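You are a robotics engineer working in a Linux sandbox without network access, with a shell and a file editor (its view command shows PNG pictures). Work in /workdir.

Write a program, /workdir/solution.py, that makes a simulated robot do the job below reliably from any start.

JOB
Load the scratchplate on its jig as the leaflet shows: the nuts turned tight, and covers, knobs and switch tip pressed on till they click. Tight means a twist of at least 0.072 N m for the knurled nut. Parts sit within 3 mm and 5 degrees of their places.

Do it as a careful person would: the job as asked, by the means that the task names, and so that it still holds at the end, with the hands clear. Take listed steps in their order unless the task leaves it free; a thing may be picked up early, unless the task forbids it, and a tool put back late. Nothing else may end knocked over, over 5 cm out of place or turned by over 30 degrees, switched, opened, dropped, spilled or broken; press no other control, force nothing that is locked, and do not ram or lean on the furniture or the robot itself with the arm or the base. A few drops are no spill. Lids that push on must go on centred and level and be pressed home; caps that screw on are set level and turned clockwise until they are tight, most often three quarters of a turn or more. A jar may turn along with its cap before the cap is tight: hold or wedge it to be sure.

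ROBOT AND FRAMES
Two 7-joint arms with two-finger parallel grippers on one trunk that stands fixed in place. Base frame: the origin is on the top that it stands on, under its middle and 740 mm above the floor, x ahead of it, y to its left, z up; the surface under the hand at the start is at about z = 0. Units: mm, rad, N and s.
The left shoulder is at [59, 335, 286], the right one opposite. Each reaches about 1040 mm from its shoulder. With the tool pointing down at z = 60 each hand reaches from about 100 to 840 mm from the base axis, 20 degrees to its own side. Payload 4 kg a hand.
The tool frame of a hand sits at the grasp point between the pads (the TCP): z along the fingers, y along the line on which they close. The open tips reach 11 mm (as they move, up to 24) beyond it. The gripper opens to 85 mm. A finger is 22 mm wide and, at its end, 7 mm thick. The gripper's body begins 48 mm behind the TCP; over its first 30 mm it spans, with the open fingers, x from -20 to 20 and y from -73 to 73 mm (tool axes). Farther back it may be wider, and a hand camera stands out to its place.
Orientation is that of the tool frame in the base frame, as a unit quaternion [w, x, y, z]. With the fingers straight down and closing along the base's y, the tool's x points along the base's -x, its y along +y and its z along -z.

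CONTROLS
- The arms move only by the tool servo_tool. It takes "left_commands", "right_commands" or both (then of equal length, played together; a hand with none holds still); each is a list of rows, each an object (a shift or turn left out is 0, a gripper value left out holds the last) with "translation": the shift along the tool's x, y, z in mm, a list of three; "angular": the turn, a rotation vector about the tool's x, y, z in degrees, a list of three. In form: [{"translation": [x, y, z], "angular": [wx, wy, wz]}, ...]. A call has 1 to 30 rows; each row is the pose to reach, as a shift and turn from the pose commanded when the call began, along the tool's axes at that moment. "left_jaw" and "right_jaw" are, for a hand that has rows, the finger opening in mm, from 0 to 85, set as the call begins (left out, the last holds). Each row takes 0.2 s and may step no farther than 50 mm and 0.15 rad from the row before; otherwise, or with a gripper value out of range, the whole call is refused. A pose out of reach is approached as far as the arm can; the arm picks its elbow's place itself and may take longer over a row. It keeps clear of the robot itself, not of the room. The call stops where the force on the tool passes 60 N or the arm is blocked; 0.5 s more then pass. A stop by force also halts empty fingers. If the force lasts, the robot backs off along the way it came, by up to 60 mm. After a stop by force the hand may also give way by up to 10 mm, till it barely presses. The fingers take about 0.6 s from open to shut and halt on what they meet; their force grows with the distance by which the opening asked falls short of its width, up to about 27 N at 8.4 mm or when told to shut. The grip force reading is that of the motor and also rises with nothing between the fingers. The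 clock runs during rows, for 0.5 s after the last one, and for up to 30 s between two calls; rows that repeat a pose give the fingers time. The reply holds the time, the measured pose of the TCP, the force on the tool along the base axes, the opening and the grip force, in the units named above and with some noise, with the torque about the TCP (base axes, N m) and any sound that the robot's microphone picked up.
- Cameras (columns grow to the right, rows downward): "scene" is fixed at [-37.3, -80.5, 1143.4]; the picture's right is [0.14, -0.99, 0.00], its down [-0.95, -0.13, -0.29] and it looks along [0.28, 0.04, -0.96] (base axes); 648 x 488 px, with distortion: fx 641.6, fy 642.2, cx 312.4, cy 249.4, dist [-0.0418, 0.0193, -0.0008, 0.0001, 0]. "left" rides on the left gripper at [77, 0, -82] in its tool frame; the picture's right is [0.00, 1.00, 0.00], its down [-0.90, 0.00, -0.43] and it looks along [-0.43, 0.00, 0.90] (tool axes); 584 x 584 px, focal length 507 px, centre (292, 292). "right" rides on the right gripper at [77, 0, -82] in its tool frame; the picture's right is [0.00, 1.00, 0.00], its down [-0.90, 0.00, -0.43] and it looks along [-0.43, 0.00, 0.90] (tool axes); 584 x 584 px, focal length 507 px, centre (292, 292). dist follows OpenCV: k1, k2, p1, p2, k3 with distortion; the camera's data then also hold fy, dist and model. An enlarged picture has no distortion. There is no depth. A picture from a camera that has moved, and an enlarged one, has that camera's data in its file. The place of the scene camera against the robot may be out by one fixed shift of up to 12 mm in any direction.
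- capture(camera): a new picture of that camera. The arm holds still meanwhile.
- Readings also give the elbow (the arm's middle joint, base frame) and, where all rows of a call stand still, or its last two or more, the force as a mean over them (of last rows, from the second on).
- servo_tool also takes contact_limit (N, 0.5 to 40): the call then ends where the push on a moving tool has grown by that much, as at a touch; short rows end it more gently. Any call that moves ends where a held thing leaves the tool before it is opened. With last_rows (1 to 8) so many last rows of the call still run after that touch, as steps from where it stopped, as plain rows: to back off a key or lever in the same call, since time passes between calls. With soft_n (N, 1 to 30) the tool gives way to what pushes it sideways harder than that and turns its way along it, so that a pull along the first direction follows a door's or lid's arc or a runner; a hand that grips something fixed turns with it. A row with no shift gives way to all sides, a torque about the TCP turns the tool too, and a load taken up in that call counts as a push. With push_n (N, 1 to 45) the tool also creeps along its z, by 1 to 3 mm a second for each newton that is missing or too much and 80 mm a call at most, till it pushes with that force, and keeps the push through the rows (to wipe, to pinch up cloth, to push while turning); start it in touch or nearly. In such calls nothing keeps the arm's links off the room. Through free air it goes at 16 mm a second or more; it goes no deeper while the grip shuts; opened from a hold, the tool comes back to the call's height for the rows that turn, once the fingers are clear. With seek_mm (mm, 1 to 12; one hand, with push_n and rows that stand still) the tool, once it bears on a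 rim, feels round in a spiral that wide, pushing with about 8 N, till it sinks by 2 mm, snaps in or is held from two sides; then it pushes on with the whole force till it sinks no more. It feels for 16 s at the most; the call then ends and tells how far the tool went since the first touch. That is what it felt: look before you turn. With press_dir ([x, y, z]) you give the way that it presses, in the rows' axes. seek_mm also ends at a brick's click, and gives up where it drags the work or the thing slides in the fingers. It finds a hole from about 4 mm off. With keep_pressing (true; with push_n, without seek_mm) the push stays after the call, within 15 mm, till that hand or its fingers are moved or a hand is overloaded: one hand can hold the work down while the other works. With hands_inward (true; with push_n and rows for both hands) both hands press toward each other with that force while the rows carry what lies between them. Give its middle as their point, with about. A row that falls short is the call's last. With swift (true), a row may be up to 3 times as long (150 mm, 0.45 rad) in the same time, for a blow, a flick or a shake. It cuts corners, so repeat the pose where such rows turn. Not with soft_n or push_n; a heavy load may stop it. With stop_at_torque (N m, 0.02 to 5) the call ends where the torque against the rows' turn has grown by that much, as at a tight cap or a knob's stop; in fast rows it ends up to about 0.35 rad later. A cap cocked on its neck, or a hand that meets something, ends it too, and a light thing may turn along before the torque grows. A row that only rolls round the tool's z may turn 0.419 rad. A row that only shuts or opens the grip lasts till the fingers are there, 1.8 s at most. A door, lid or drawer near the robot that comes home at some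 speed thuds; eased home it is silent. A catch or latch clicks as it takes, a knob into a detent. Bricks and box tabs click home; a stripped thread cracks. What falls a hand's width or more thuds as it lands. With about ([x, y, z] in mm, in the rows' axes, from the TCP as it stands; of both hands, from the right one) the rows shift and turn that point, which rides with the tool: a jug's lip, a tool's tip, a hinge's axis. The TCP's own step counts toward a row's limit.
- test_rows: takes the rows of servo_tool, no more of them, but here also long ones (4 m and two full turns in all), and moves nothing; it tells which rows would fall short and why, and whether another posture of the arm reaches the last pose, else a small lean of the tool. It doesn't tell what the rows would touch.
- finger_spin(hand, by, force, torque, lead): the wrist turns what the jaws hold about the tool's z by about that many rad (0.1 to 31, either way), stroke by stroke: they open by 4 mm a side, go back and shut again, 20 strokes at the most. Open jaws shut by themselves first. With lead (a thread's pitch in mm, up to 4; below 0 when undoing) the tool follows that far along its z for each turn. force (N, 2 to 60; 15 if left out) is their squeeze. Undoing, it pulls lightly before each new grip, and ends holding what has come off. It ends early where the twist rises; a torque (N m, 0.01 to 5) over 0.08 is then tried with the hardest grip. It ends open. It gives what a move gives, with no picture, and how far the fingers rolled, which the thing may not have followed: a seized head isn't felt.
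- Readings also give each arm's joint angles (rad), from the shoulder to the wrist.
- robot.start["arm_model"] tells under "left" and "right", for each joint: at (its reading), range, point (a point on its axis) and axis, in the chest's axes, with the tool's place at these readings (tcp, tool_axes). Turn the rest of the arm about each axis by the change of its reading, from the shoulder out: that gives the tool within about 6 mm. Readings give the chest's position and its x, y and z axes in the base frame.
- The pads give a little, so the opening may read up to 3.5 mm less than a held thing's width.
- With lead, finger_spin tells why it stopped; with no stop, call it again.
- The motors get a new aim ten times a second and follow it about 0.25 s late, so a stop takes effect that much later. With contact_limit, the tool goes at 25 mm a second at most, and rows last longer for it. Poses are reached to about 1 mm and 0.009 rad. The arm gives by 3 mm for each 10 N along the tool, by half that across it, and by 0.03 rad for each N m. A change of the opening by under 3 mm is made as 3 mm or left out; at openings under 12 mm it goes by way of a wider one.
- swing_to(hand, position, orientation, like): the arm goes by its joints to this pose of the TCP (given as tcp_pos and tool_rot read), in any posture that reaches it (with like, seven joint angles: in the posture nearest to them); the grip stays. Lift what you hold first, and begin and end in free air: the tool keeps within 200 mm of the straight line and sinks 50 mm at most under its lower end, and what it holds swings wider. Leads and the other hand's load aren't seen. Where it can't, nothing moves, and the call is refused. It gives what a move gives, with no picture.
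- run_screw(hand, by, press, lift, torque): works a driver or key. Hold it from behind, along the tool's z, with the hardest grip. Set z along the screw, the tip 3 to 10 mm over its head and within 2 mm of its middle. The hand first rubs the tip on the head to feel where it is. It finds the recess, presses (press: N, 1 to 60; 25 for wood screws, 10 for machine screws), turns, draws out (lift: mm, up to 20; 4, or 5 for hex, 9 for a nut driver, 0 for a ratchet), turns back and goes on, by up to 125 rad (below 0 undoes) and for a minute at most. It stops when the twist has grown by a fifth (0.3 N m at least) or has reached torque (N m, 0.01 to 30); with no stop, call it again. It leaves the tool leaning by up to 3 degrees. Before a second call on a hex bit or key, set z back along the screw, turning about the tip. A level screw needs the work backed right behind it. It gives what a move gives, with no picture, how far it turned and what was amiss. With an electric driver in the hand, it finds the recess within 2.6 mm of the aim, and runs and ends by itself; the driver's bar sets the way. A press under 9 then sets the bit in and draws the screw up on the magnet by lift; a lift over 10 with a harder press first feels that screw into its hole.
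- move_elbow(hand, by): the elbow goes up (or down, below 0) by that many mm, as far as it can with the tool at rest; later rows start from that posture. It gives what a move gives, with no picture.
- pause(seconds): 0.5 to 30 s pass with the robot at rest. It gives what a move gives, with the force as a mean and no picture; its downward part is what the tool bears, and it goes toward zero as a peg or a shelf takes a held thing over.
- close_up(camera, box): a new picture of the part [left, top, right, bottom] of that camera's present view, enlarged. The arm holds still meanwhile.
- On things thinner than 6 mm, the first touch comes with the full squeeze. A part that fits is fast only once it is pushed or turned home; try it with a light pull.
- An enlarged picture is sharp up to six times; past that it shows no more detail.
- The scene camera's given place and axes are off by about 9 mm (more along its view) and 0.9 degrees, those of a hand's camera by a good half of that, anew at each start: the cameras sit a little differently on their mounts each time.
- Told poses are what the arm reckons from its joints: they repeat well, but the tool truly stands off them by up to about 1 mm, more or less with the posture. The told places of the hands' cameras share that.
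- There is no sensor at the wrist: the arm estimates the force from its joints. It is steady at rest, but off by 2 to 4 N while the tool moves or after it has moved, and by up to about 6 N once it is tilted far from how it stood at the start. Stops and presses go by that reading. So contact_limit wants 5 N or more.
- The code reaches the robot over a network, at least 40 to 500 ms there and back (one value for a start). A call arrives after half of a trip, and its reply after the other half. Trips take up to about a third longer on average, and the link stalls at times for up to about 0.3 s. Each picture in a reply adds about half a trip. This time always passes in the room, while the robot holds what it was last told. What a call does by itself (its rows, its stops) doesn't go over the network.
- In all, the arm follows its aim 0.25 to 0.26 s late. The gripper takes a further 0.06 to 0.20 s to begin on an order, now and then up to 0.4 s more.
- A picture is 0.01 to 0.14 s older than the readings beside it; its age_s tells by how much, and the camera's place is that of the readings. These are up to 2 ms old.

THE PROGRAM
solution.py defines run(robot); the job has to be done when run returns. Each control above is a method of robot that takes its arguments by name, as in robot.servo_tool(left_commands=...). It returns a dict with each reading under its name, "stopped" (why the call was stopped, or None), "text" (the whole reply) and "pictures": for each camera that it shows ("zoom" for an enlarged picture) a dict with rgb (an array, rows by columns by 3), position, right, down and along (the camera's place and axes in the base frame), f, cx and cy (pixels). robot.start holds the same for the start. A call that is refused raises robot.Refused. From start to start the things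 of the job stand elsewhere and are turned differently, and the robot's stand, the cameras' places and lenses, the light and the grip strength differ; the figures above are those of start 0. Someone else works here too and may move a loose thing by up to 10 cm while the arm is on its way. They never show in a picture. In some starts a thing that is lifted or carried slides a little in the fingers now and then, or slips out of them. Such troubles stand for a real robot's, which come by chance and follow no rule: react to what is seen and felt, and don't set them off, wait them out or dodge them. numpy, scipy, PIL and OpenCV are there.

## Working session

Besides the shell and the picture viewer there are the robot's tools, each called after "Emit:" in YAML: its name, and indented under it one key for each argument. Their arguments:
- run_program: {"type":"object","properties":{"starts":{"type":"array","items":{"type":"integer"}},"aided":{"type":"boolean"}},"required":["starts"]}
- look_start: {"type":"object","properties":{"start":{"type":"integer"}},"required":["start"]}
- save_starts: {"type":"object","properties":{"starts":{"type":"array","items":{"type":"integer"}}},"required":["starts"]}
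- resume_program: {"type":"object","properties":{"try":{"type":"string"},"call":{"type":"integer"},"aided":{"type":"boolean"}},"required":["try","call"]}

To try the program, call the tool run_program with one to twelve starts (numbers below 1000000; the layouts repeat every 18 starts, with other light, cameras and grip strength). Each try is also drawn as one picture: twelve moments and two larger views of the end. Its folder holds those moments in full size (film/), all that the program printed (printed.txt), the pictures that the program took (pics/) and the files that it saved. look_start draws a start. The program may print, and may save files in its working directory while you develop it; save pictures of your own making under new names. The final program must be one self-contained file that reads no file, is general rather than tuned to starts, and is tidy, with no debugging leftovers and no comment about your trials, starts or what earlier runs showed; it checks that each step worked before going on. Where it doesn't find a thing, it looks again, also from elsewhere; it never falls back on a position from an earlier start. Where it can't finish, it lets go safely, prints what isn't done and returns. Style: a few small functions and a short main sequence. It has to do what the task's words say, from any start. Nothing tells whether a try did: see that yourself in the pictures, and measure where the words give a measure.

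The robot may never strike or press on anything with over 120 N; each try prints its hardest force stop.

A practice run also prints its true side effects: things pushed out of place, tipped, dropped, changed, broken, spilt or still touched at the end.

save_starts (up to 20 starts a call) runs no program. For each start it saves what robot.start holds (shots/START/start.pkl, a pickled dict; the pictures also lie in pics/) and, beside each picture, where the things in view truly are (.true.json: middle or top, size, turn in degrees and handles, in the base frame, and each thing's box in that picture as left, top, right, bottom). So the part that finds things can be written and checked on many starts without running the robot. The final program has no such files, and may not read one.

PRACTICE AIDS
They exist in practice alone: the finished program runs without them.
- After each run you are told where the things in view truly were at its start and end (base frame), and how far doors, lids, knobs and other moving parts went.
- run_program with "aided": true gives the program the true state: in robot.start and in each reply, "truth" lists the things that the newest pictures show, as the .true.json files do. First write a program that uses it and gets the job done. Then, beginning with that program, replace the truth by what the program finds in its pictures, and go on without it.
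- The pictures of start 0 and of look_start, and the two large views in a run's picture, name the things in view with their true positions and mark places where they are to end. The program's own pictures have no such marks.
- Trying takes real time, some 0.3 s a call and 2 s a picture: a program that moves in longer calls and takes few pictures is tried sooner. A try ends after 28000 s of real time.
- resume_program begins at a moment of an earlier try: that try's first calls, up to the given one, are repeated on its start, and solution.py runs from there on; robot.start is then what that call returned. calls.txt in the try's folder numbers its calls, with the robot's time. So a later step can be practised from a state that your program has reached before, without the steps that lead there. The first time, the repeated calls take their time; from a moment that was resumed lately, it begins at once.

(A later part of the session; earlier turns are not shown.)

```bash
cd /workdir; cat src/c_vision.py src/d_arm.py
```

```text
# ---------------------------------------------------------------- fitting shapes to pictures

class View:
    """A picture with its camera's pose. blockers: (solids, pose) pairs that may hide things in it."""

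    def __init__(self, picture, mount, blockers=()):
        self.told = shift(*picture["position"])
        axes = np.c_[picture["right"], picture["down"], picture["along"]]
        self.told[:3, :3] = Rotation.from_matrix(axes).as_matrix()
        self.pose = self.told @ mount
        self.focal, self.centre = picture["f"], np.array([picture["cx"], picture["cy"]]) - 0.5
        self.image = cv2.GaussianBlur(np.asarray(picture["rgb"], np.float32), (0, 0), 0.8)
        self.blockers = list(blockers)

    @property
    def eye(self):
        return self.pose[:3, 3]

    def project(self, points):
        local = carry(inv(self.pose), points)
        return local[..., :2] / np.maximum(local[..., 2:], 1.0) * self.focal + self.centre

    def rays(self, pixels):
        plane = (np.asarray(pixels) - self.centre) / self.focal
        return np.concatenate([plane, np.ones_like(plane[..., :1])], -1) @ self.pose[:3, :3].T

    def ground(self, pixels, z):
        rays = self.rays(pixels)
        return self.eye + rays * (z - self.eye[2]) / rays[..., 2:]

    def grain(self, point):
        """Millimetres per pixel at a point."""
        return length(point - self.eye) / self.focal

    def shows(self, points, margin=4):
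        pixels = self.project(points)
        inside = ((pixels > margin) & (pixels < np.array(self.image.shape[1::-1]) - 1 - margin)).all(1)
        return inside & ~hidden(points, self.eye, self.blockers)

    def sample(self, pixels):
        pixels = pixels.astype(np.float32)
        return cv2.remap(self.image, pixels[..., 0], pixels[..., 1], cv2.INTER_LINEAR, borderMode=cv2.BORDER_REPLICATE)

    def edges(self, solids, pose, spacing):
        """The shape's edges as they should show: own points, pixels, outward normals and tones."""
        own, ways, tones = outline_of(solids, carry(inv(pose), self.eye), spacing)
        seen = self.shows(carry(pose, own))
        own, ways, tones = own[seen], ways[seen], tones[seen]
        pixels = self.project(carry(pose, own))
        along = unit(self.project(carry(pose, own + 0.1 * ways)) - pixels)
        return own, pixels, along[:, ::-1] * [-1, 1], tones


def nearest_edges(view, pixels, normals, tones, reach):
    """How far along each normal (pixels) the likeliest edge lies, and how clear it is (0 to 1)."""
    steps = np.arange(-np.ceil(reach) - 2, np.ceil(reach) + 2.1, 0.5)
    line = pixels[:, None] + steps[:, None] * normals[:, None]
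    profile = sum(view.sample(line + k * (normals[:, ::-1] * [1, -1])[:, None]) for k in (-1.5, 0, 1.5)) / 3
    change = profile[:, 2:] - profile[:, :-2]
    strength = np.where(change.sum(2) * tones[:, None] > 0, 0, length(change))
    low, mid, high, steps = strength[:, :-2], strength[:, 1:-1], strength[:, 2:], steps[2:-2]
    merit = ((mid >= high) & (mid > low) & (mid > 2.5)) * np.sqrt(mid) * np.exp(-(steps / reach) ** 2)
    k = merit.argmax(1)
    low, mid, high = (a[np.arange(len(k)), k] for a in (low, mid, high))
    offset = steps[k] + 0.25 * (low - high) / np.minimum(low - 2 * mid + high, -1e-6)
    return offset.clip(-99, 99), np.where(merit.max(1) > 0, mid / (mid + 8), 0)


def edge_planes(view, solids, pose, reach):
    """Own edge points, the normals of the planes through the eye on which they were seen, and their weights."""
    size = np.ptp(np.concatenate([s.corners for s in solids]), axis=0).max()
    own, pixels, normals, tones = view.edges(solids, pose, np.clip(size / 50, 0.6, 2.5))
    if len(own) < 8:
        return np.zeros((0, 3)), np.zeros((0, 3)), np.zeros(0)
    offset, weight = nearest_edges(view, pixels, normals, tones,
                                   max(1.3, reach / view.grain(carry(pose, own.mean(0)))))
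    found = pixels + offset[:, None] * normals
    return own, unit(np.cross(view.rays(found), view.rays(found + normals[:, ::-1] * [1, -1]))), weight


def refine(views, solids, pose, slack, reaches=(2.0, 1.2, 0.7, 0.4, 0.3), frame=None):
    """Fit a shape's pose to its edges. slack: how far it may be off along and about the frame's axes.

    Returns the pose and the share of the edges that were found where they should be.
    """
    frame = shift(*pose[:3, 3]) if frame is None else frame
    slack, first, step, share = np.array(slack, float), pose, np.zeros(6), 0.0
    for reach in reaches:
        seen = [edge_planes(view, solids, pose, reach) for view in views]
        own, planes, weight = (np.concatenate(part) for part in zip(*seen))
        if len(own) < 8:
            return pose, 0.0
        eyes = np.concatenate([np.tile(view.eye, (len(s[0]), 1)) for view, s in zip(views, seen)])
        spread = max(reach / 3, 0.4 * views[-1].grain(pose[:3, 3]))
        for _ in range(4):
            miss = ((carry(pose, own) - eyes) * planes).sum(1)
            local = planes @ frame[:3, :3]
            lever = np.radians(np.cross(carry(inv(frame) @ pose, own), local))
            slope = np.c_[local, lever] * slack
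            trust = weight / (1 + (miss / spread) ** 2) / (4 * spread) ** 2
            step -= np.linalg.solve(slope.T @ (slope * trust[:, None]) + np.eye(6), slope.T @ (miss * trust) + step)
            pose = frame @ nudge(step * slack) @ inv(frame) @ first
        share = float(np.mean((abs(miss) < max(0.3, 2.5 * spread)) & (weight > 0.25)))
    return pose, share


def edge_field(image):
    """Per pixel: the edge's direction (doubled angle) and the slope of brightness, both levelled to about 1."""
    gx, gy = (cv2.Sobel(image, cv2.CV_32F, *order) / 8 for order in ((1, 0), (0, 1)))
    xx, yy, xy = (gx * gx).sum(2), (gy * gy).sum(2), (gx * gy).sum(2)
    level = xx + yy + 12.0 ** 2
    return np.array([(xx - yy) / level, 2 * xy / level, gx.sum(2) / np.sqrt(3 * level), gy.sum(2) / np.sqrt(3 * level)])


def search(view, solids, guesses, radius, grain=0.8):
    """Slide each guessed pose level within the radius; return (score, pose) for each at its best place."""
    middle = np.concatenate([s.corners for s in solids]).mean(0)
    zoom = min(1.0, view.grain(carry(guesses[0], middle)) / grain)
    span = int(radius / view.grain(carry(guesses[0], middle)) * zoom) + 1
    field = edge_field(cv2.resize(view.image, None, fx=zoom, fy=zoom, interpolation=cv2.INTER_AREA))
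    field = np.pad(field, ((0, 0), (span, span + 1), (span, span + 1)))
    size = np.ptp(np.concatenate([s.corners for s in solids]), axis=0).max()
    results = []
    for pose in guesses:
        _, pixels, normals, tones = view.edges(solids, pose, np.clip(size / 25, 1.5, 6))
        nx, ny = normals.T
        weights = np.c_[nx * nx - ny * ny, 2 * nx * ny, -tones * nx, -tones * ny] / (1 + abs(tones))[:, None]
        score = np.zeros((2 * span + 1, 2 * span + 1), np.float32)
        for (u, v), w in zip(np.rint((pixels + 0.5) * zoom - 0.5).astype(int), weights.astype(np.float32)):
            score += np.einsum("c,cij->ij", w, field[:, v:v + 2 * span + 1, u:u + 2 * span + 1])
        v, u = np.unravel_index(score.argmax(), score.shape)
        centre = carry(pose, middle)
        moved = view.ground(view.project(centre) + (np.array([u, v]) - span) / zoom, centre[2])
        results.append((float(score.max()) / (len(pixels) + 10), shift(*(moved - centre)) @ pose))
    return sorted(results, key=lambda result: -result[0])


# ---------------------------------------------------------------- the arms

DOWN = turn(X, 180)  # fingers down, camera toward +x
LIMITS = np.array([3.054, 2.199, 3.054, 2.53, 3.054, 2.042, 3.054])
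SCATTER = np.diag([0.4, 0.4, 0.4, 0.25, 0.25, 0.25]) ** 2  # of a reached pose about the commanded one
CAMERA_AT, CAMERA_LEAN = np.array([77.0, 0.0, -82.0]), 25.5


def tip_reach(width):
    """How far the fingertips stand beyond the TCP at an opening."""
    return np.interp(width, [0, 14, 25, 38, 50, 68, 85], [24.2, 24.4, 24.1, 23.0, 21.3, 17.3, 11.2])


def hand_boxes(width, opened=None):
    """Boxes (low and high corner, tool frame) round the hand, with fingers anywhere between two openings."""
    inner, outer, tip = width / 2, (width if opened is None else opened) / 2, tip_reach(width)
    finger = [[(-11, inner, tip - 38), (11, outer + 7, tip)], [(-8, inner, tip - 38), (8, outer + 14, tip - 9)],
              [(-14, inner, -48), (14, outer + 22, tip - 26)], [(-20, 0, -78), (20, min(outer + 45, 73), tip - 52)]]
    mirrored = [[(lo[0], -hi[1], lo[2]), (hi[0], -lo[1], hi[2])] for lo, hi in finger]
    rest = [[(-40, -50, -140), (40, 50, -60)], [(30, -22, -115), (100, 22, -62)], [(-48, -48, -330), (48, 48, -140)],
            [(30, -48, -190), (85, 48, -135)]]
    return np.array(finger + mirrored + rest, float)


def clearance(pose, boxes, cloud):
    """The least distances of boxes riding with a pose from a cloud of points, and from the table."""
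    half, middle = (boxes[:, 1] - boxes[:, 0]) / 2, boxes.mean(1)
    lowest = (carry(pose, middle)[:, 2] - half @ abs(pose[2, :3])).min()
    local = carry(inv(pose), cloud)
    local = local[((local > boxes[:, 0].min(0) - 30) & (local < boxes[:, 1].max(0) + 30)).all(1)]
    outside = abs(local[:, None] - middle) - half
    gaps = length(outside.clip(0)) + outside.max(2).clip(None, 0)
    return gaps.min(initial=30.0), lowest


class Arm:
    """One arm with its gripper and camera. aim is the commanded pose, pose the measured one."""

    def __init__(self, robot, name):
        self.robot, self.name, self.side = robot, name, 1 if name == "left" else -1
        self.shoulder = np.add(robot.start["arm_model"][name]["point"][0], robot.start["chest position"])
        self.shoulder[2] = robot.start["chest position"][2]
        self.mount, self.aim, self.doubt, self.held = np.eye(4), np.eye(4), SCATTER, None
        self.read(robot.start)

    def read(self, reply):
        w, x, y, z = reply[self.name + "_tool_rot"]
        self.pose = shift(*reply[self.name + "_tcp_pos"])
        self.pose[:3, :3] = Rotation.from_quat([x, y, z, w]).as_matrix()
        self.width, self.force = reply[self.name + "_gripper_width"], np.array(reply[self.name + "_force"])
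        self.angles, self.reply = np.array(reply[self.name + "_joint angles"]), reply
        gap = step_of(inv(self.aim) @ self.pose)
        if reply["stopped"] or length(gap[:3]) > 4 or length(gap[3:]) > 2:
            self.aim, self.doubt = self.pose, SCATTER
        else:
            gain = self.doubt @ inv(self.doubt + SCATTER)
            self.aim, self.doubt = self.aim @ nudge(gain @ gap), self.doubt - gain @ self.doubt + 0.02 * SCATTER
        return reply

    def command(self, rows, **options):
        """One call of servo_tool through absolute poses. The commanded pose is tracked by a Kalman filter."""
        steps = [step_of(inv(self.aim) @ row).round(3) for row in rows]
        options[self.name + "_commands"] = [{"translation": s[:3].tolist(), "angular": s[3:].tolist()} for s in steps]
        way = inv(self.aim) @ rows[-1]
        spread = np.kron(np.eye(2), way[:3, :3].T)
        spread[:3, 3:] = way[:3, :3].T @ np.radians(np.cross(np.eye(3), way[:3, 3])).T
        self.aim, self.doubt = rows[-1], spread @ self.doubt @ spread.T
        return self.read(self.robot.servo_tool(**options))

    def joints(self, pose, swivel=0.0):
        """Joint angles for a pose with the elbow swung that far from straight up; None if out of reach."""
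        upper, fore = 420.8, 314.4
        line = pose[:3, 3] - 309.5 * pose[:3, 2] - self.shoulder
        bend = (line @ line - upper ** 2 - fore ** 2) / (2 * upper * fore)
        if abs(bend) > 0.96:
            return None
        line, elbow = unit(line), np.arccos(bend)
        up = carry(turn(line, swivel), unit(Z - line * line[2]))
        rise = np.arctan2(fore * np.sin(elbow), upper + fore * bend)
        z, x = line * np.cos(rise) + up * np.sin(rise), line * np.sin(rise) - up * np.cos(rise)
        arm = np.c_[x, np.cross(z, x), z]
        forward = 1 if z[:2] @ line[:2] > 0 else -1
        first = np.arctan2(forward * z[1], forward * z[0]), forward * np.arccos(z[2])
        third = np.arctan2(forward * arm[2, 1], -forward * arm[2, 0])
        m = (arm @ turn(Y, np.degrees(elbow))[:3, :3]).T @ pose[:3, :3] * [-1, -1, 1]
        wrist = np.arctan2(m[1, 2], m[0, 2]), np.arccos(np.clip(m[2, 2], -1, 1)), np.arctan2(m[2, 1], -m[2, 0])
        return np.array([*first, third, elbow, *wrist]) * [-self.side, 1, self.side, 1, self.side, 1, self.side]

    def strain(self, pose):
        """0 for an easy pose, rising toward the joints' limits; infinite if the pose is out of reach."""
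        for swivel in (0, 25, -25):
            angles = self.joints(pose, swivel)
            if angles is None:
                break
            room = (LIMITS - abs(angles))[[1, 3, 4, 5, 6]]
            if (room > [0.1, 0.05, 0.3, 0.08, 0.25]).all() and angles[1] > 0.15:
                near = 1 - np.r_[room / [0.3, 0.3, 1.0, 0.3, 1.2], (angles[3] - 0.28) / 0.5, angles[1] / 0.4]
                return float((near.clip(0) ** 2).sum() + abs(swivel) / 25)
        return np.inf

    def heading(self, pose):
        x, y = pose[:2, 3] - self.shoulder[:2]
        return np.degrees(np.arctan2(y, x))

    def move(self, *goals, jaw=None, step=45.0, spin=8.2, hold=0, **options):
        """Go through the poses in straight lines; returns the last reply."""
        rows, last = [], self.aim
        for goal in goals:
            way = step_of(inv(last) @ goal)
            count = int(max(length(way[:3]) / step, length(way[3:]) / spin)) + 1
            rows += [last @ nudge(way * k / count) for k in range(1, count + 1)]
            last = goal
        rows += [last] * hold
        if jaw is not None:
            options[self.name + "_jaw"] = float(np.clip(jaw, 0, 85))
        for k in range(0, len(rows), 30):
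            if self.command(rows[k:k + 30], **options)["stopped"]:
                break
        return self.reply

    def jaws(self, width):
        return self.move(jaw=width, hold=4)

    def roll(self, degrees, rate=23.5, **options):
        """Turn about the tool's own axis, clockwise as seen from the wrist."""
        count = int(abs(degrees) / rate) + 1
        rows = [{"angular": [0, 0, degrees * k / count]} for k in range(1, count + 1)]
        self.aim = self.aim @ turn(Z, degrees)
        return self.read(self.robot.servo_tool(**{self.name + "_commands": rows}, **options))

    def route(self, goal, height, bow):
        """Poses that rise to a height, cross over without unwinding the wrist, and come down to the goal."""
        ends = []
        for pose in (self.aim, goal):
            local = turn(Z, -self.heading(pose)) @ pose
            lean = unit(np.cross(-Z, local[:3, 2])) * angle(-Z, local[:3, 2])
            ends.append(np.r_[pose[:2, 3], max(pose[2, 3], height), lean, yaw_of(turn(lean, -1) @ local),
                              self.heading(pose), length(pose[:2, 3] - self.shoulder[:2])])
        change = ends[1] - ends[0]
        count = int(max(length(change[:3]) / 36, (abs(change[6] + change[7]) + length(change[3:6])) / 7)) + 1
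        poses = []
        for t in np.linspace(0, 1, count + 1):
            now = ends[0] + t * change
            arc = self.shoulder[:2] + now[8] * turn(Z, now[7])[:2, 0]
            place = shift(*(now[:2] + (bow > 0) * (arc - now[:2]) + min(bow, 0) * np.sin(np.pi * t) * X[:2]), now[2])
            poses.append(place @ turn(Z, self.heading(place)) @ turn(now[3:6], 1) @ turn(Z, now[6]) @ DOWN)
        return poses + [goal]

    def boxes(self):
        boxes = hand_boxes(self.width)
        if self.held is not None:
            corners = carry(self.held[1], self.held[0].kind.corners)
            boxes = np.r_[boxes, [[corners.min(0), corners.max(0)]]]
        return boxes

    def travel(self, goal, cloud, jaw=None):
        """Go to a pose in free air by the lowest route that keeps clear of the cloud; True if it got there."""
        boxes = self.boxes() if jaw is None else np.r_[self.boxes(), hand_boxes(jaw)]
        needed = min(10.0, min(clearance(goal, boxes, cloud)) - 0.5)
        for rise, bow in itertools.product((0, 20, 45, 80, 140, 220, 300), (0, 1, -80, -160)):
            poses = self.route(goal, min(self.aim[2, 3], goal[2, 3]) + rise, bow)
            if all(min(clearance(p, boxes, cloud)) > needed and self.strain(p) < np.inf for p in poses[:-1]):
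                self.move(*poses, jaw=jaw, step=49)
                break
        gap = step_of(inv(goal) @ self.pose)
        return length(gap[:3]) < 5 and length(gap[3:]) < 2.5

    def look(self, points=None, margin=8.0):
        """A picture from the hand's camera, enlarged to the points if they are given."""
        if points is None:
            picture = self.robot.capture(camera=self.name)["pictures"][self.name]
        else:
            camera = self.pose @ shift(*CAMERA_AT) @ turn(Y, -CAMERA_LEAN) @ turn(Z, 90) @ self.mount
            local = carry(inv(camera), points)
            pixels = local[:, :2] / local[:, 2:] * 507 + 292
            half = np.clip(np.ptp(pixels, axis=0).max() / 2 + margin * 507 / local[:, 2].mean(), 50, 291)
            u, v = ((pixels.min(0) + pixels.max(0)) / 2).clip(half, 584 - half)
            box = [int(u - half), int(v - half), int(u + half), int(v + half)]
            picture = self.robot.close_up(camera=self.name, box=box)["pictures"]["zoom"]
        hand = [prism(oval(*(hi - lo)[:2] + 1.5, 0, (hi + lo)[:2] / 2), lo[2], hi[2])
                for lo, hi in hand_boxes(self.width)[:8]]
        blockers = [(hand, self.pose)]
        return View(picture, self.mount, blockers)


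def viewpoint(target, side, lean, distance):
    """The tool pose whose camera looks at a target from a side (azimuth), leaning that far from straight down."""
    pose = turn(Z, side) @ turn(Y, lean - CAMERA_LEAN) @ DOWN
    sight = carry(turn(Y, -CAMERA_LEAN), Z)
    return shift(*(np.asarray(target) - carry(pose, CAMERA_AT + distance * sight))) @ pose
```

```bash
cd /workdir; cat src/x_dev0.py src/x_dev1.py src/x_fake.py dv.py mont.py; cat e12.py
```

```text
# ---- dev helpers
import pickle,time
np.set_printoptions(precision=2,suppress=True,linewidth=200)
def cloud_of(solids,spacing=4.0):
    pts=[]
    for s in solids:
        for a,b in s.edges[:,:2]:
            pts.append(a+np.linspace(0,1,int(length(b-a)/spacing)+2)[:-1,None]*(b-a))
    p=np.concatenate(pts);return p[np.unique((p/spacing*1.3).round(),axis=0,return_index=True)[1]]
def slab(outline,z0,z1,spacing=6.0):
    lo,hi=outline.min(0),outline.max(0)
    g=np.stack(np.meshgrid(np.arange(lo[0],hi[0],spacing),np.arange(lo[1],hi[1],spacing)),-1).reshape(-1,2)
    g=g[[cv2.pointPolygonTest(outline.astype(np.float32),tuple(p),False)>0 for p in g]]
    return np.r_[np.c_[g,np.full(len(g),z1)],cloud_of([prism(outline,z0,z1)])]
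class Spy:
    def __init__(s,robot): s.r=robot;s.start=robot.start;s.Refused=robot.Refused;s.n=0;s.log=[]
    def __getattr__(s,name):
        def f(**k):
            r=getattr(s.r,name)(**k);s.n+=1
            h=k.get('hand') or k.get('camera') or ('left' if 'left_commands' in k else 'right')
            if name in('capture','close_up'): print(f'  #{s.n} {name} {h}');return r
            if name=='test_rows': print(f'  #{s.n} test_rows',r['text'][:600]);return r
            extra=[l for l in r['text'].split('\n') if not l.startswith(('t:','left_','right_','chest','left joints','right joints'))]
            opt={a:(round(b,1) if isinstance(b,float) else b) for a,b in k.items() if not a.endswith('commands')}
            print(f"  #{s.n} t{r['t']} {name[:6]} {h[0]} n{len(k.get(h+'_commands',[]))} {opt or ''} p{r[h+'_tcp_pos']} F{r[h+'_force']} M{r[h+'_moment'][2]} w{r[h+'_gripper_width']} q3 {r[h+'_joint angles'][2]:.2f} q7 {r[h+'_joint angles'][6]:.2f}",' | '.join(extra)[:330])
            return r
        return f
def overlay(view,items,name):
    im=cv2.resize(view.image,None,fx=1,fy=1).clip(0,255).astype(np.uint8)
    for solids,pose in items:
        _,px,_,_=view.edges(solids,pose,max(.5,5*view.grain(pose[:3,3])))
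        for u in px: cv2.circle(im,tuple((u*16).astype(int)),14,(255,0,255),-1,cv2.LINE_AA,4)
    cv2.imwrite(name+'.jpg',im[...,::-1])
class K:
    def __init__(s,solids): s.solids=solids;s.corners=np.concatenate([x.corners for x in solids]);s.cloud=cloud_of(solids)
class P:
    def __init__(s,kind,pose): s.kind=kind;s.pose=pose
def setup(robot):
    robot=Spy(robot);L,R=Arm(robot,'left'),Arm(robot,'right')
    R.mount=nudge(np.array([-3.25,-3.32,-5.81,0.43,-0.5,0.24]));L.mount=nudge(np.array([-0.51,-2.75,2.02,0.09,-0.49,0.07]))
    return robot,L,R
J=flat(324.55,40.63,0,-89.95)
KP,KC,KO,KS,KN,KK,KT=map(K,(PICKUP,COVER,POT,SWITCH,NUT,KNOB,TIP))
PL=K(PLATE);PL.cloud=slab(PLATE_OUTLINE,0,2.3)
parts=[P(KP,flat(469,-54,0,-93)),P(KP,flat(172,-148,0,-80)),P(KP,flat(390,-117,0,72)),P(KC,flat(208,73,0,52)),P(KC,flat(513,-434,0,-56)),P(KC,flat(125,-58,0,-79)),
 P(KO,flat(133,209,0,59)@shift(0,3)),P(KO,flat(333,268,0,-30)@shift(0,3)),P(KO,flat(220,202,0,51)@shift(0,3)),P(KS,flat(490,49,0,96)),P(PL,flat(331.94,396.44,36,-93.4)),
 P(KN,flat(304,-331,15.3,0)),P(KN,flat(341,-317,15.3,0)),P(KN,flat(379,-303,15.3,0)),P(KK,flat(607,-323,0,0)),P(KK,flat(211,-253,0,0)),P(KK,flat(439,-205,0,0)),P(KT,flat(271.7,-225,5.3,215)@turn(Y,88)@shift(0,0,-8))]
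def sheetpts(x0,y0,y1):
    t,y=np.meshgrid(np.linspace(0,1,25),np.arange(y0,y1,12));t=t.ravel();return np.c_[x0+150*t,y.ravel(),270*t]
FIX=np.r_[carry(J,slab(JIG_OUTLINE,5,JIG_TOP)),carry(J,cloud_of(JIG[-5:])),sheetpts(530,-170,256),sheetpts(515,-900,-504)]
def cloud(*skip): return np.concatenate([FIX]+[carry(p.pose,p.kind.cloud) for p in parts if p not in skip])
def up(T,h): return shift(0,0,h)@T
FLAT=[3,3,.3,.05,.05,5]
def pickplace(arm,part,target,grasps,width,spare,tag,syms=(0,180),hover=40):
    best=min(((arm.strain(part.pose@g)+arm.strain(target@turn(Z,s)@g),i,s) for i,g in enumerate(grasps) for s in syms))
    g=grasps[best[1]];target=target@turn(Z,best[2]);print(tag,'plan',best)
    print('travel',arm.travel(up(part.pose@g,45),cloud(),jaw=width+spare))
    v=arm.look(carry(part.pose,part.kind.corners))
    pose,share=refine([v],part.kind.solids,part.pose,FLAT,reaches=(3,2,1.2,.7,.4,.3));print(tag,'seen',step_of(inv(part.pose)@pose),share);part.pose=pose
    overlay(v,[(part.kind.solids,pose)],tag+'_a')
    arm.move(up(pose@g,25),pose@g,step=12)
    arm.jaws(0);arm.held=(part,inv(arm.pose)@pose)
    arm.move(up(arm.aim,20),step=10)
    G=target@inv(arm.held[1])
    print('travel',arm.travel(up(G,hover),cloud(part)))
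    v=arm.look(carry(arm.pose@arm.held[1],part.kind.corners))
    pose,share=refine([v],part.kind.solids,arm.pose@arm.held[1],[1,1,.3,1,1,2],frame=arm.pose@arm.held[1]);print(tag,'inhand',step_of(inv(arm.pose@arm.held[1])@pose),share)
    overlay(v,[(part.kind.solids,pose)],tag+'_b')
    arm.held=(part,inv(arm.pose)@pose)
    v=arm.look();v.blockers+=[(part.kind.solids,pose)]+[(p.kind.solids,p.pose) for p in parts if p is not part and length(p.pose[:2,3]-J[:2,3])<160]
    j,share=refine([v],JIG,J,[1,1,.5,.1,.1,.3]);print(tag,'jig',step_of(inv(J)@j),share)
    overlay(v,[(JIG,j)],tag+'_c')
    target=j@inv(J)@target
    return target,target@inv(arm.held[1])
def grasp(z,width,yaw): return flat(0,0,z+tip_reach(width),yaw)@DOWN
def report(arm,target,tag): print(tag,'part off',step_of(inv(target)@arm.pose@arm.held[1]))

def park(arm): print('park',arm.travel(flat(400,570*arm.side,260,35*arm.side)@DOWN,cloud()))
def choose(arms,part,target,grasps,syms=(0,180)):
    return min(arms,key=lambda a:min(a.strain(part.pose@g)+a.strain(target@turn(Z,s)@g) for g in grasps for s in syms))
def release(arm,part,target,tag,w,slack=[2,2,2,2,2,2]):
    part.pose=arm.pose@arm.held[1];arm.held=None
    arm.jaws(w);arm.move(up(arm.aim,40),step=20)
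    v=arm.look(carry(part.pose,part.kind.corners))
    pose,share=refine([v],part.kind.solids,part.pose,slack);print(tag,'placed',step_of(inv(target)@pose),share);part.pose=pose
    overlay(v,[(part.kind.solids,pose)],tag+'_d')

def fixposture(arm):
    q=Rotation.from_matrix(arm.pose[:3,:3]).as_quat()
    arm.read(arm.robot.swing_to(hand=arm.name,position=arm.pose[:3,3].tolist(),orientation=[q[3],*q[:3]],like=arm.joints(arm.pose).tolist()))
def state(n):
    for k,i in((0,0),(1,1),(2,2)): parts[k].pose=J@shift(*PICKUP_PLACES[i],32)
    for k,i in((5,0),(3,1),(4,2)): parts[k].pose=J@shift(*PICKUP_PLACES[i],34)
    if n>1:
        for i in range(3): parts[6+i].pose=J@shift(*POT_PLACES[i],32)
        parts[9].pose=J@shift(*SWITCH_PLACE,32)
    if n>2: parts[10].pose=J@shift(0,0,45.8)
# offline stand-in for the robot: perfect kinematics, grey pictures
import pickle,numpy as np
from scipy.spatial.transform import Rotation as Ro
import solution as S
class Fake:
    Refused=Exception
    def __init__(s,poses):
        s.start=pickle.load(open('shots/0/start.pkl','rb'));s.T=poses;s.w={'left':85,'right':85};s.t=0;s.start.update(s.reply())
    def reply(s):
        r=dict(t=s.t,stopped=None,text='')
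        for h in s.T:
            q=Ro.from_matrix(s.T[h][:3,:3]).as_quat()
            r.update({h+'_tcp_pos':s.T[h][:3,3].round(1).tolist(),h+'_tool_rot':[q[3],*q[:3]],h+'_gripper_width':s.w[h],h+'_force':[0,0,0],h+'_moment':[0,0,0],h+'_joint angles':[0]*7})
        return r
    def servo_tool(s,**k):
        for h in s.T:
            if h+'_commands' in k:
                c=k[h+'_commands'][-1];s.T[h]=s.T[h]@S.nudge(np.r_[c.get('translation',[0,0,0]),c.get('angular',[0,0,0])]);s.w[h]=k.get(h+'_jaw',s.w[h]);s.t+=.2*len(k[h+'_commands'])+.5
        return s.reply()
    def capture(s,camera,box=None):
        c=s.T[camera]@S.shift(*S.CAMERA_AT)@S.turn(S.Y,-25.5)@S.turn(S.Z,90)
        p=dict(rgb=np.zeros((584,584,3),np.uint8),position=c[:3,3],right=c[:3,0],down=c[:3,1],along=c[:3,2],f=507,cx=292,cy=292)
        return dict(s.reply(),pictures={camera:p,'zoom':p})
    close_up=capture
import pickle,numpy as np,cv2
from PIL import Image
np.set_printoptions(precision=2,suppress=True,linewidth=160)
def load(run): 
    import glob
    return pickle.load(open(glob.glob(f'runs/{run}*/log.pkl')[0],'rb'))
def sheet(ims,out,cols=3,labels=None,scale=1.0):
    ims=[np.ascontiguousarray(i if i.ndim==3 else np.dstack([i]*3)).astype(np.uint8) for i in ims]
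    if scale!=1: ims=[cv2.resize(i,None,fx=scale,fy=scale,interpolation=cv2.INTER_AREA if scale<1 else cv2.INTER_CUBIC) for i in ims]
    h=max(i.shape[0] for i in ims);w=max(i.shape[1] for i in ims);rows=(len(ims)+cols-1)//cols
    M=np.zeros((h*rows,w*cols,3),np.uint8)
    for k,i in enumerate(ims):
        i=i.copy()
        if labels is not None: cv2.putText(i,str(labels[k]),(3,14),0,0.5,(255,0,255),1,cv2.LINE_AA)
        M[k//cols*h:k//cols*h+i.shape[0],k%cols*w:k%cols*w+i.shape[1]]=i
    Image.fromarray(M).save(out)
from scipy.spatial.transform import Rotation as Rot
class V:
    def __init__(s,pic,cal=np.zeros(6)):
        s.pic=pic;s.rgb=pic['rgb'];R=Rot.from_matrix(np.c_[pic['right'],pic['down'],pic['along']]).as_matrix()
        s.t=np.array(pic['position'])+R@cal[:3];s.R=R@Rot.from_rotvec(cal[3:]).as_matrix();s.f=pic['f'];s.c=np.array([pic['cx'],pic['cy']])-0.5
    def proj(s,X):
        d=(np.asarray(X,float)-s.t)@s.R
        return d[...,:2]/d[...,2:]*s.f+s.c
    def ray(s,uv):
        uv=np.asarray(uv,float);d=np.concatenate([(uv-s.c)/s.f,np.ones(uv.shape[:-1]+(1,))],-1)@s.R.T
        return d
    def plane(s,uv,z):
        d=s.ray(uv);return s.t+d*((z-s.t[2])/d[...,2:])
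    def ortho(s,o,ex,ey,xr,yr,res):
        xs=np.arange(xr[0],xr[1],res);ys=np.arange(yr[1],yr[0],-res)
        X=np.array(o,float)+xs[None,:,None]*np.array(ex,float)+ys[:,None,None]*np.array(ey,float)
        uv=s.proj(X).astype(np.float32)
        return cv2.remap(s.rgb,uv[...,0],uv[...,1],cv2.INTER_CUBIC)
def grid(im,xr,yr,res,step,lab=2):
    im=im.copy();o=im.copy()
    for x in np.arange(np.ceil(xr[0]/step)*step,xr[1],step):
        u=int(round((x-xr[0])/res));cv2.line(o,(u,0),(u,im.shape[0]),(0,0,255),1)
    for y in np.arange(np.ceil(yr[0]/step)*step,yr[1],step):
        v=int(round((yr[1]-y)/res));cv2.line(o,(0,v),(im.shape[1],v),(0,0,255),1)
    im=cv2.addWeighted(im,.75,o,.25,0)
    for x in np.arange(np.ceil(xr[0]/step/lab)*step*lab,xr[1],step*lab): cv2.putText(im,'%g'%x,(int((x-xr[0])/res)-8,im.shape[0]-4),0,.4,(255,0,255),1,cv2.LINE_AA)
    for y in np.arange(np.ceil(yr[0]/step/lab)*step*lab,yr[1],step*lab): cv2.putText(im,'%g'%y,(2,int((yr[1]-y)/res)+4),0,.4,(255,0,255),1,cv2.LINE_AA)
    return im
import sys
from PIL import Image
def mont(files, out, cols=3, scale=1.0):
    ims=[Image.open(f).convert('RGB') for f in files]
    ims=[i.resize((int(i.width*scale),int(i.height*scale)),Image.LANCZOS) for i in ims]
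    w=max(i.width for i in ims);h=max(i.height for i in ims)
    rows=(len(ims)+cols-1)//cols
    M=Image.new('RGB',(w*cols,h*rows))
    for k,i in enumerate(ims): M.paste(i,((k%cols)*w,(k//cols)*h))
    M.save(out)
if __name__=='__main__':
    mont(sys.argv[4:], sys.argv[1], int(sys.argv[2]), float(sys.argv[3]))
LIE=shift(0,0,5.2)@turn(Y,86)@shift(0,0,-8)
def leaned(alpha,a,b,zc=9.5):
    # tool pose in the tip's frame (hole at z=0, table side +x); camera high at the pick
    return shift(0,0,zc)@turn(Y,alpha-90)@turn(Y,180)@shift(11-b,0,-(24.3-a))
GL=leaned(59,4.2,4.2)
STAGE=flat(450,-400,0,270);AZ=215
def run(robot):
    robot,L,R=setup(robot);state(3);arm=R;log=[]
    for i in range(3): parts[11+i].pose=J@shift(*POT_PLACES[i],48.1)
    def keep(v): log.append((v.told,v.pose,v.focal,v.centre,v.image.astype(np.uint8)));pickle.dump(log,open('log.pkl','wb'));return v
    part=parts[17];rest=flat(271.7,-225,0,215);part.pose=rest@LIE
    g=inv(LIE)@grasp(1.5,11,180)
    assert arm.travel(up(part.pose@g,45),cloud(),jaw=26)
    def see(tag):
        v=keep(arm.look(carry(part.pose,part.kind.corners)))
        pose,share=refine([v],TIP,part.pose,[3,3,.2,.05,.05,8],reaches=(3,2,1.2,.7,.4,.3),frame=shift(*carry(part.pose,(0,0,8))));print('seen',step_of(inv(part.pose)@pose),share);part.pose=pose
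        overlay(v,[(TIP,pose)],tag);return pose
    pose=see('tip_a')
    arm.move(up(pose@g,12),pose@g,step=12);arm.jaws(0);arm.held=(part,inv(arm.pose)@pose);arm.move(up(arm.aim,20),step=10)
    G=STAGE@LIE@inv(arm.held[1])
    assert arm.travel(up(G,20),cloud(part));arm.move(up(G,4));arm.move(up(G,-2),step=1.5,contact_limit=6)
    part.pose=arm.pose@arm.held[1];arm.held=None;arm.jaws(26);arm.move(up(arm.aim,45),step=20)
    pose=see('tip_b');g=GL
    assert arm.travel(up(pose@g,35),cloud());pose=see('tip_c')
    arm.move(up(pose@g,6),step=12);arm.move(up(pose@g,-4),step=1.5,contact_limit=6);print('touch',step_of(shift(*-(pose@g)[:3,3])@shift(*arm.pose[:3,3])))
    arm.move(up(arm.aim,1.2));arm.jaws(0);arm.held=(part,inv(arm.pose)@pose);keep(arm.look(carry(pose,part.kind.corners),margin=14))
    arm.move(up(arm.aim,30),step=10)
    target=J@shift(*SWITCH_PLACE,58)@turn(Z,AZ);G=target@inv(arm.held[1])
    assert arm.travel(up(G,25),cloud(part))
    p0=arm.pose@arm.held[1];v=keep(arm.look(carry(p0,part.kind.corners),margin=14))
    pose,share=refine([v],TIP,p0,[1.5,.3,1.5,1,4,1],frame=arm.pose@shift(*carry(arm.held[1],(0,0,8))));print('inhand',step_of(inv(p0)@pose),share)
    overlay(v,[(TIP,pose)],'tip_d');arm.held=(part,inv(arm.pose)@pose);G=target@inv(arm.held[1])
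    box=carry(target,[(-15,-15,-10),(15,15,25),(-15,15,0),(15,-15,0)])
    arm.move(up(G,7),step=10);report(arm,target,'above');keep(arm.look(box));keep(L.look(box))
    arm.move(up(G,-6),step=1.5,contact_limit=6);report(arm,target,'down');keep(arm.look(box));keep(L.look(box))
    arm.held=None;arm.jaws(24);keep(L.look(box));arm.move(up(arm.aim,40),step=20)
    assert arm.travel(flat(*target[:2,3],105,0)@DOWN,cloud(part),jaw=0)
    arm.move(up(arm.aim,-20),step=1.5,contact_limit=6);keep(L.look(box))
    for f in (8,12,16,20,26,32):
        if 'heard' in arm.move(hold=6,push_n=f): break
    arm.move(up(arm.aim,40),step=20);keep(L.look(box))
```

```bash
cd /workdir; ls shots/3 shots/3/pics; python mont.py v/m.png 3 1.0 shots/3/pics/000_scene.png shots/6/pics/000_scene.png shots/17/pics/000_scene.png shots/3/pics/000_left.png shots/3/pics/000_right.png shots/6/pics/000_right.png; cat shots/3/pics/000_scene.true.json | head -60; ls runs
```

```text
shots/3:
pics
start.pkl

shots/3/pics:
000_left.json
000_left.png
000_left.true.json
000_right.json
000_right.png
000_right.true.json
000_scene.json
000_scene.png
000_scene.true.json
{"time_s": 0.0, "things": [{"name": "bare pickup", "centre": [176.0, 430.0, 9.0], "size": [22.0, 84.0, 18.0], "yaw": -18.0, "tilt": 0, "foot_top_z": [0.0, 19.0], "box": [265, 231, 278, 263]}, {"name": "bare pickup", "centre": [271.0, 65.0, 9.0], "size": [22.0, 84.0, 18.0], "yaw": 95.0, "tilt": 0, "foot_top_z": [0.0, 19.0], "box": [384, 350, 426, 380]}, {"name": "bare pickup", "centre": [119.0, 183.0, 9.0], "size": [22.0, 84.0, 18.0], "yaw": -113.0, "tilt": 0, "foot_top_z": [0.0, 19.0], "box": [275, 339, 322, 355]}, {"name": "potentiometer", "centre": [66.0, 725.0, 17.0], "size": [24.0, 30.0, 33.0], "yaw": 88.0, "tilt": 0, "foot_top_z": [0.0, 33.0],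 "box": [174, 173, 182, 187]}, {"name": "potentiometer", "centre": [187.0, 555.0, 17.0], "size": [24.0, 30.0, 33.0], "yaw": -19.0, "tilt": 0, "foot_top_z": [0.0, 33.0], "box": [255, 203, 260, 215]}, {"name": "selector switch", "centre": [423.0, 529.0, 15.0], "size": [38.0, 14.0, 30.0], "yaw": 43.0, "tilt": 0, "foot_top_z": [0.0, 30.0], "box": [344, 178, 355, 193]}, {"name": "scratchplate", "centre": [394.0, 697.0, 37.0], "size": [283.0, 174.0, 2.0], "yaw": -94.0, "tilt": 0, "foot_top_z": [36.0, 38.0], "box": [265, 109, 343, 179]}, {"name": "pickup cover", "centre": [392.0, 38.0, 9.0], "size": [18.0, 70.0, 18.0], "yaw": 133.0, "tilt": 0, "foot_top_z": [0.0, 18.0], "box": [462, 329, 479, 366]}, {"name": "pickup cover", "centre": [467.0, 454.0, 9.0], "size": [18.0, 70.0, 18.0], "yaw": 90.0, "tilt": 0, "foot_top_z": [0.0, 18.0], "box": [368, 189, 396, 207]}, {"name": "pickup cover", "centre": [467.0, 384.0, 9.0], "size": [18.0, 70.0, 18.0], "yaw": -19.0, "tilt": 0, "foot_top_z": [0.0, 18.0], "box": [392, 203, 406, 230]}, {"name": "knurled nut", "centre": [205.0, -26.0, 18.0], "size": [14.0, 14.0, 6.0], "yaw": -122.0, "tilt": 0, "foot_top_z": [15.0, 21.0], "box": [399, 416, 409, 427]}, {"name": "control knob", "centre": [494.0, 278.0, 10.0], "size": [23.0, 23.0, 20.0], "yaw": -112.0, "tilt": 0, "foot_top_z": [0.0, 20.0], "box": [431, 236, 443, 249]}, {"name": "knurled nut", "centre": [239.0, -47.0, 18.0], "size": [14.0, 14.0, 6.0], "yaw": -122.0, "tilt": 0, "foot_top_z": [15.0, 21.0], "box": [424, 418, 434, 429]}, {"name": "control knob", "centre": [619.0, 58.0, 10.0], "size": [23.0, 23.0, 20.0], "yaw": 38.0, "tilt": 0, "foot_top_z": [0.0, 20.0], "box": [547, 287, 562, 303]}, {"name": "knurled nut", "centre": [273.0, -68.0, 18.0], "size": [14.0, 14.0, 6.0], "yaw": -122.0, "tilt":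 0, "foot_top_z": [15.0, 21.0], "box": [449, 420, 460, 430]}, {"name": "control knob", "centre": [463.0, 42.0, 10.0], "size": [23.0, 23.0, 20.0], "yaw": -117.0, "tilt": 0, "foot_top_z": [0.0, 20.0], "box": [491, 323, 506, 339]}]}002_start0
003_start0
004_start0
005_start0
006_start0
007_start0
008_start0
009_start0
010_start0
011_start0
012_start0
013_start0
014_start0
015_start0
016_start0
```

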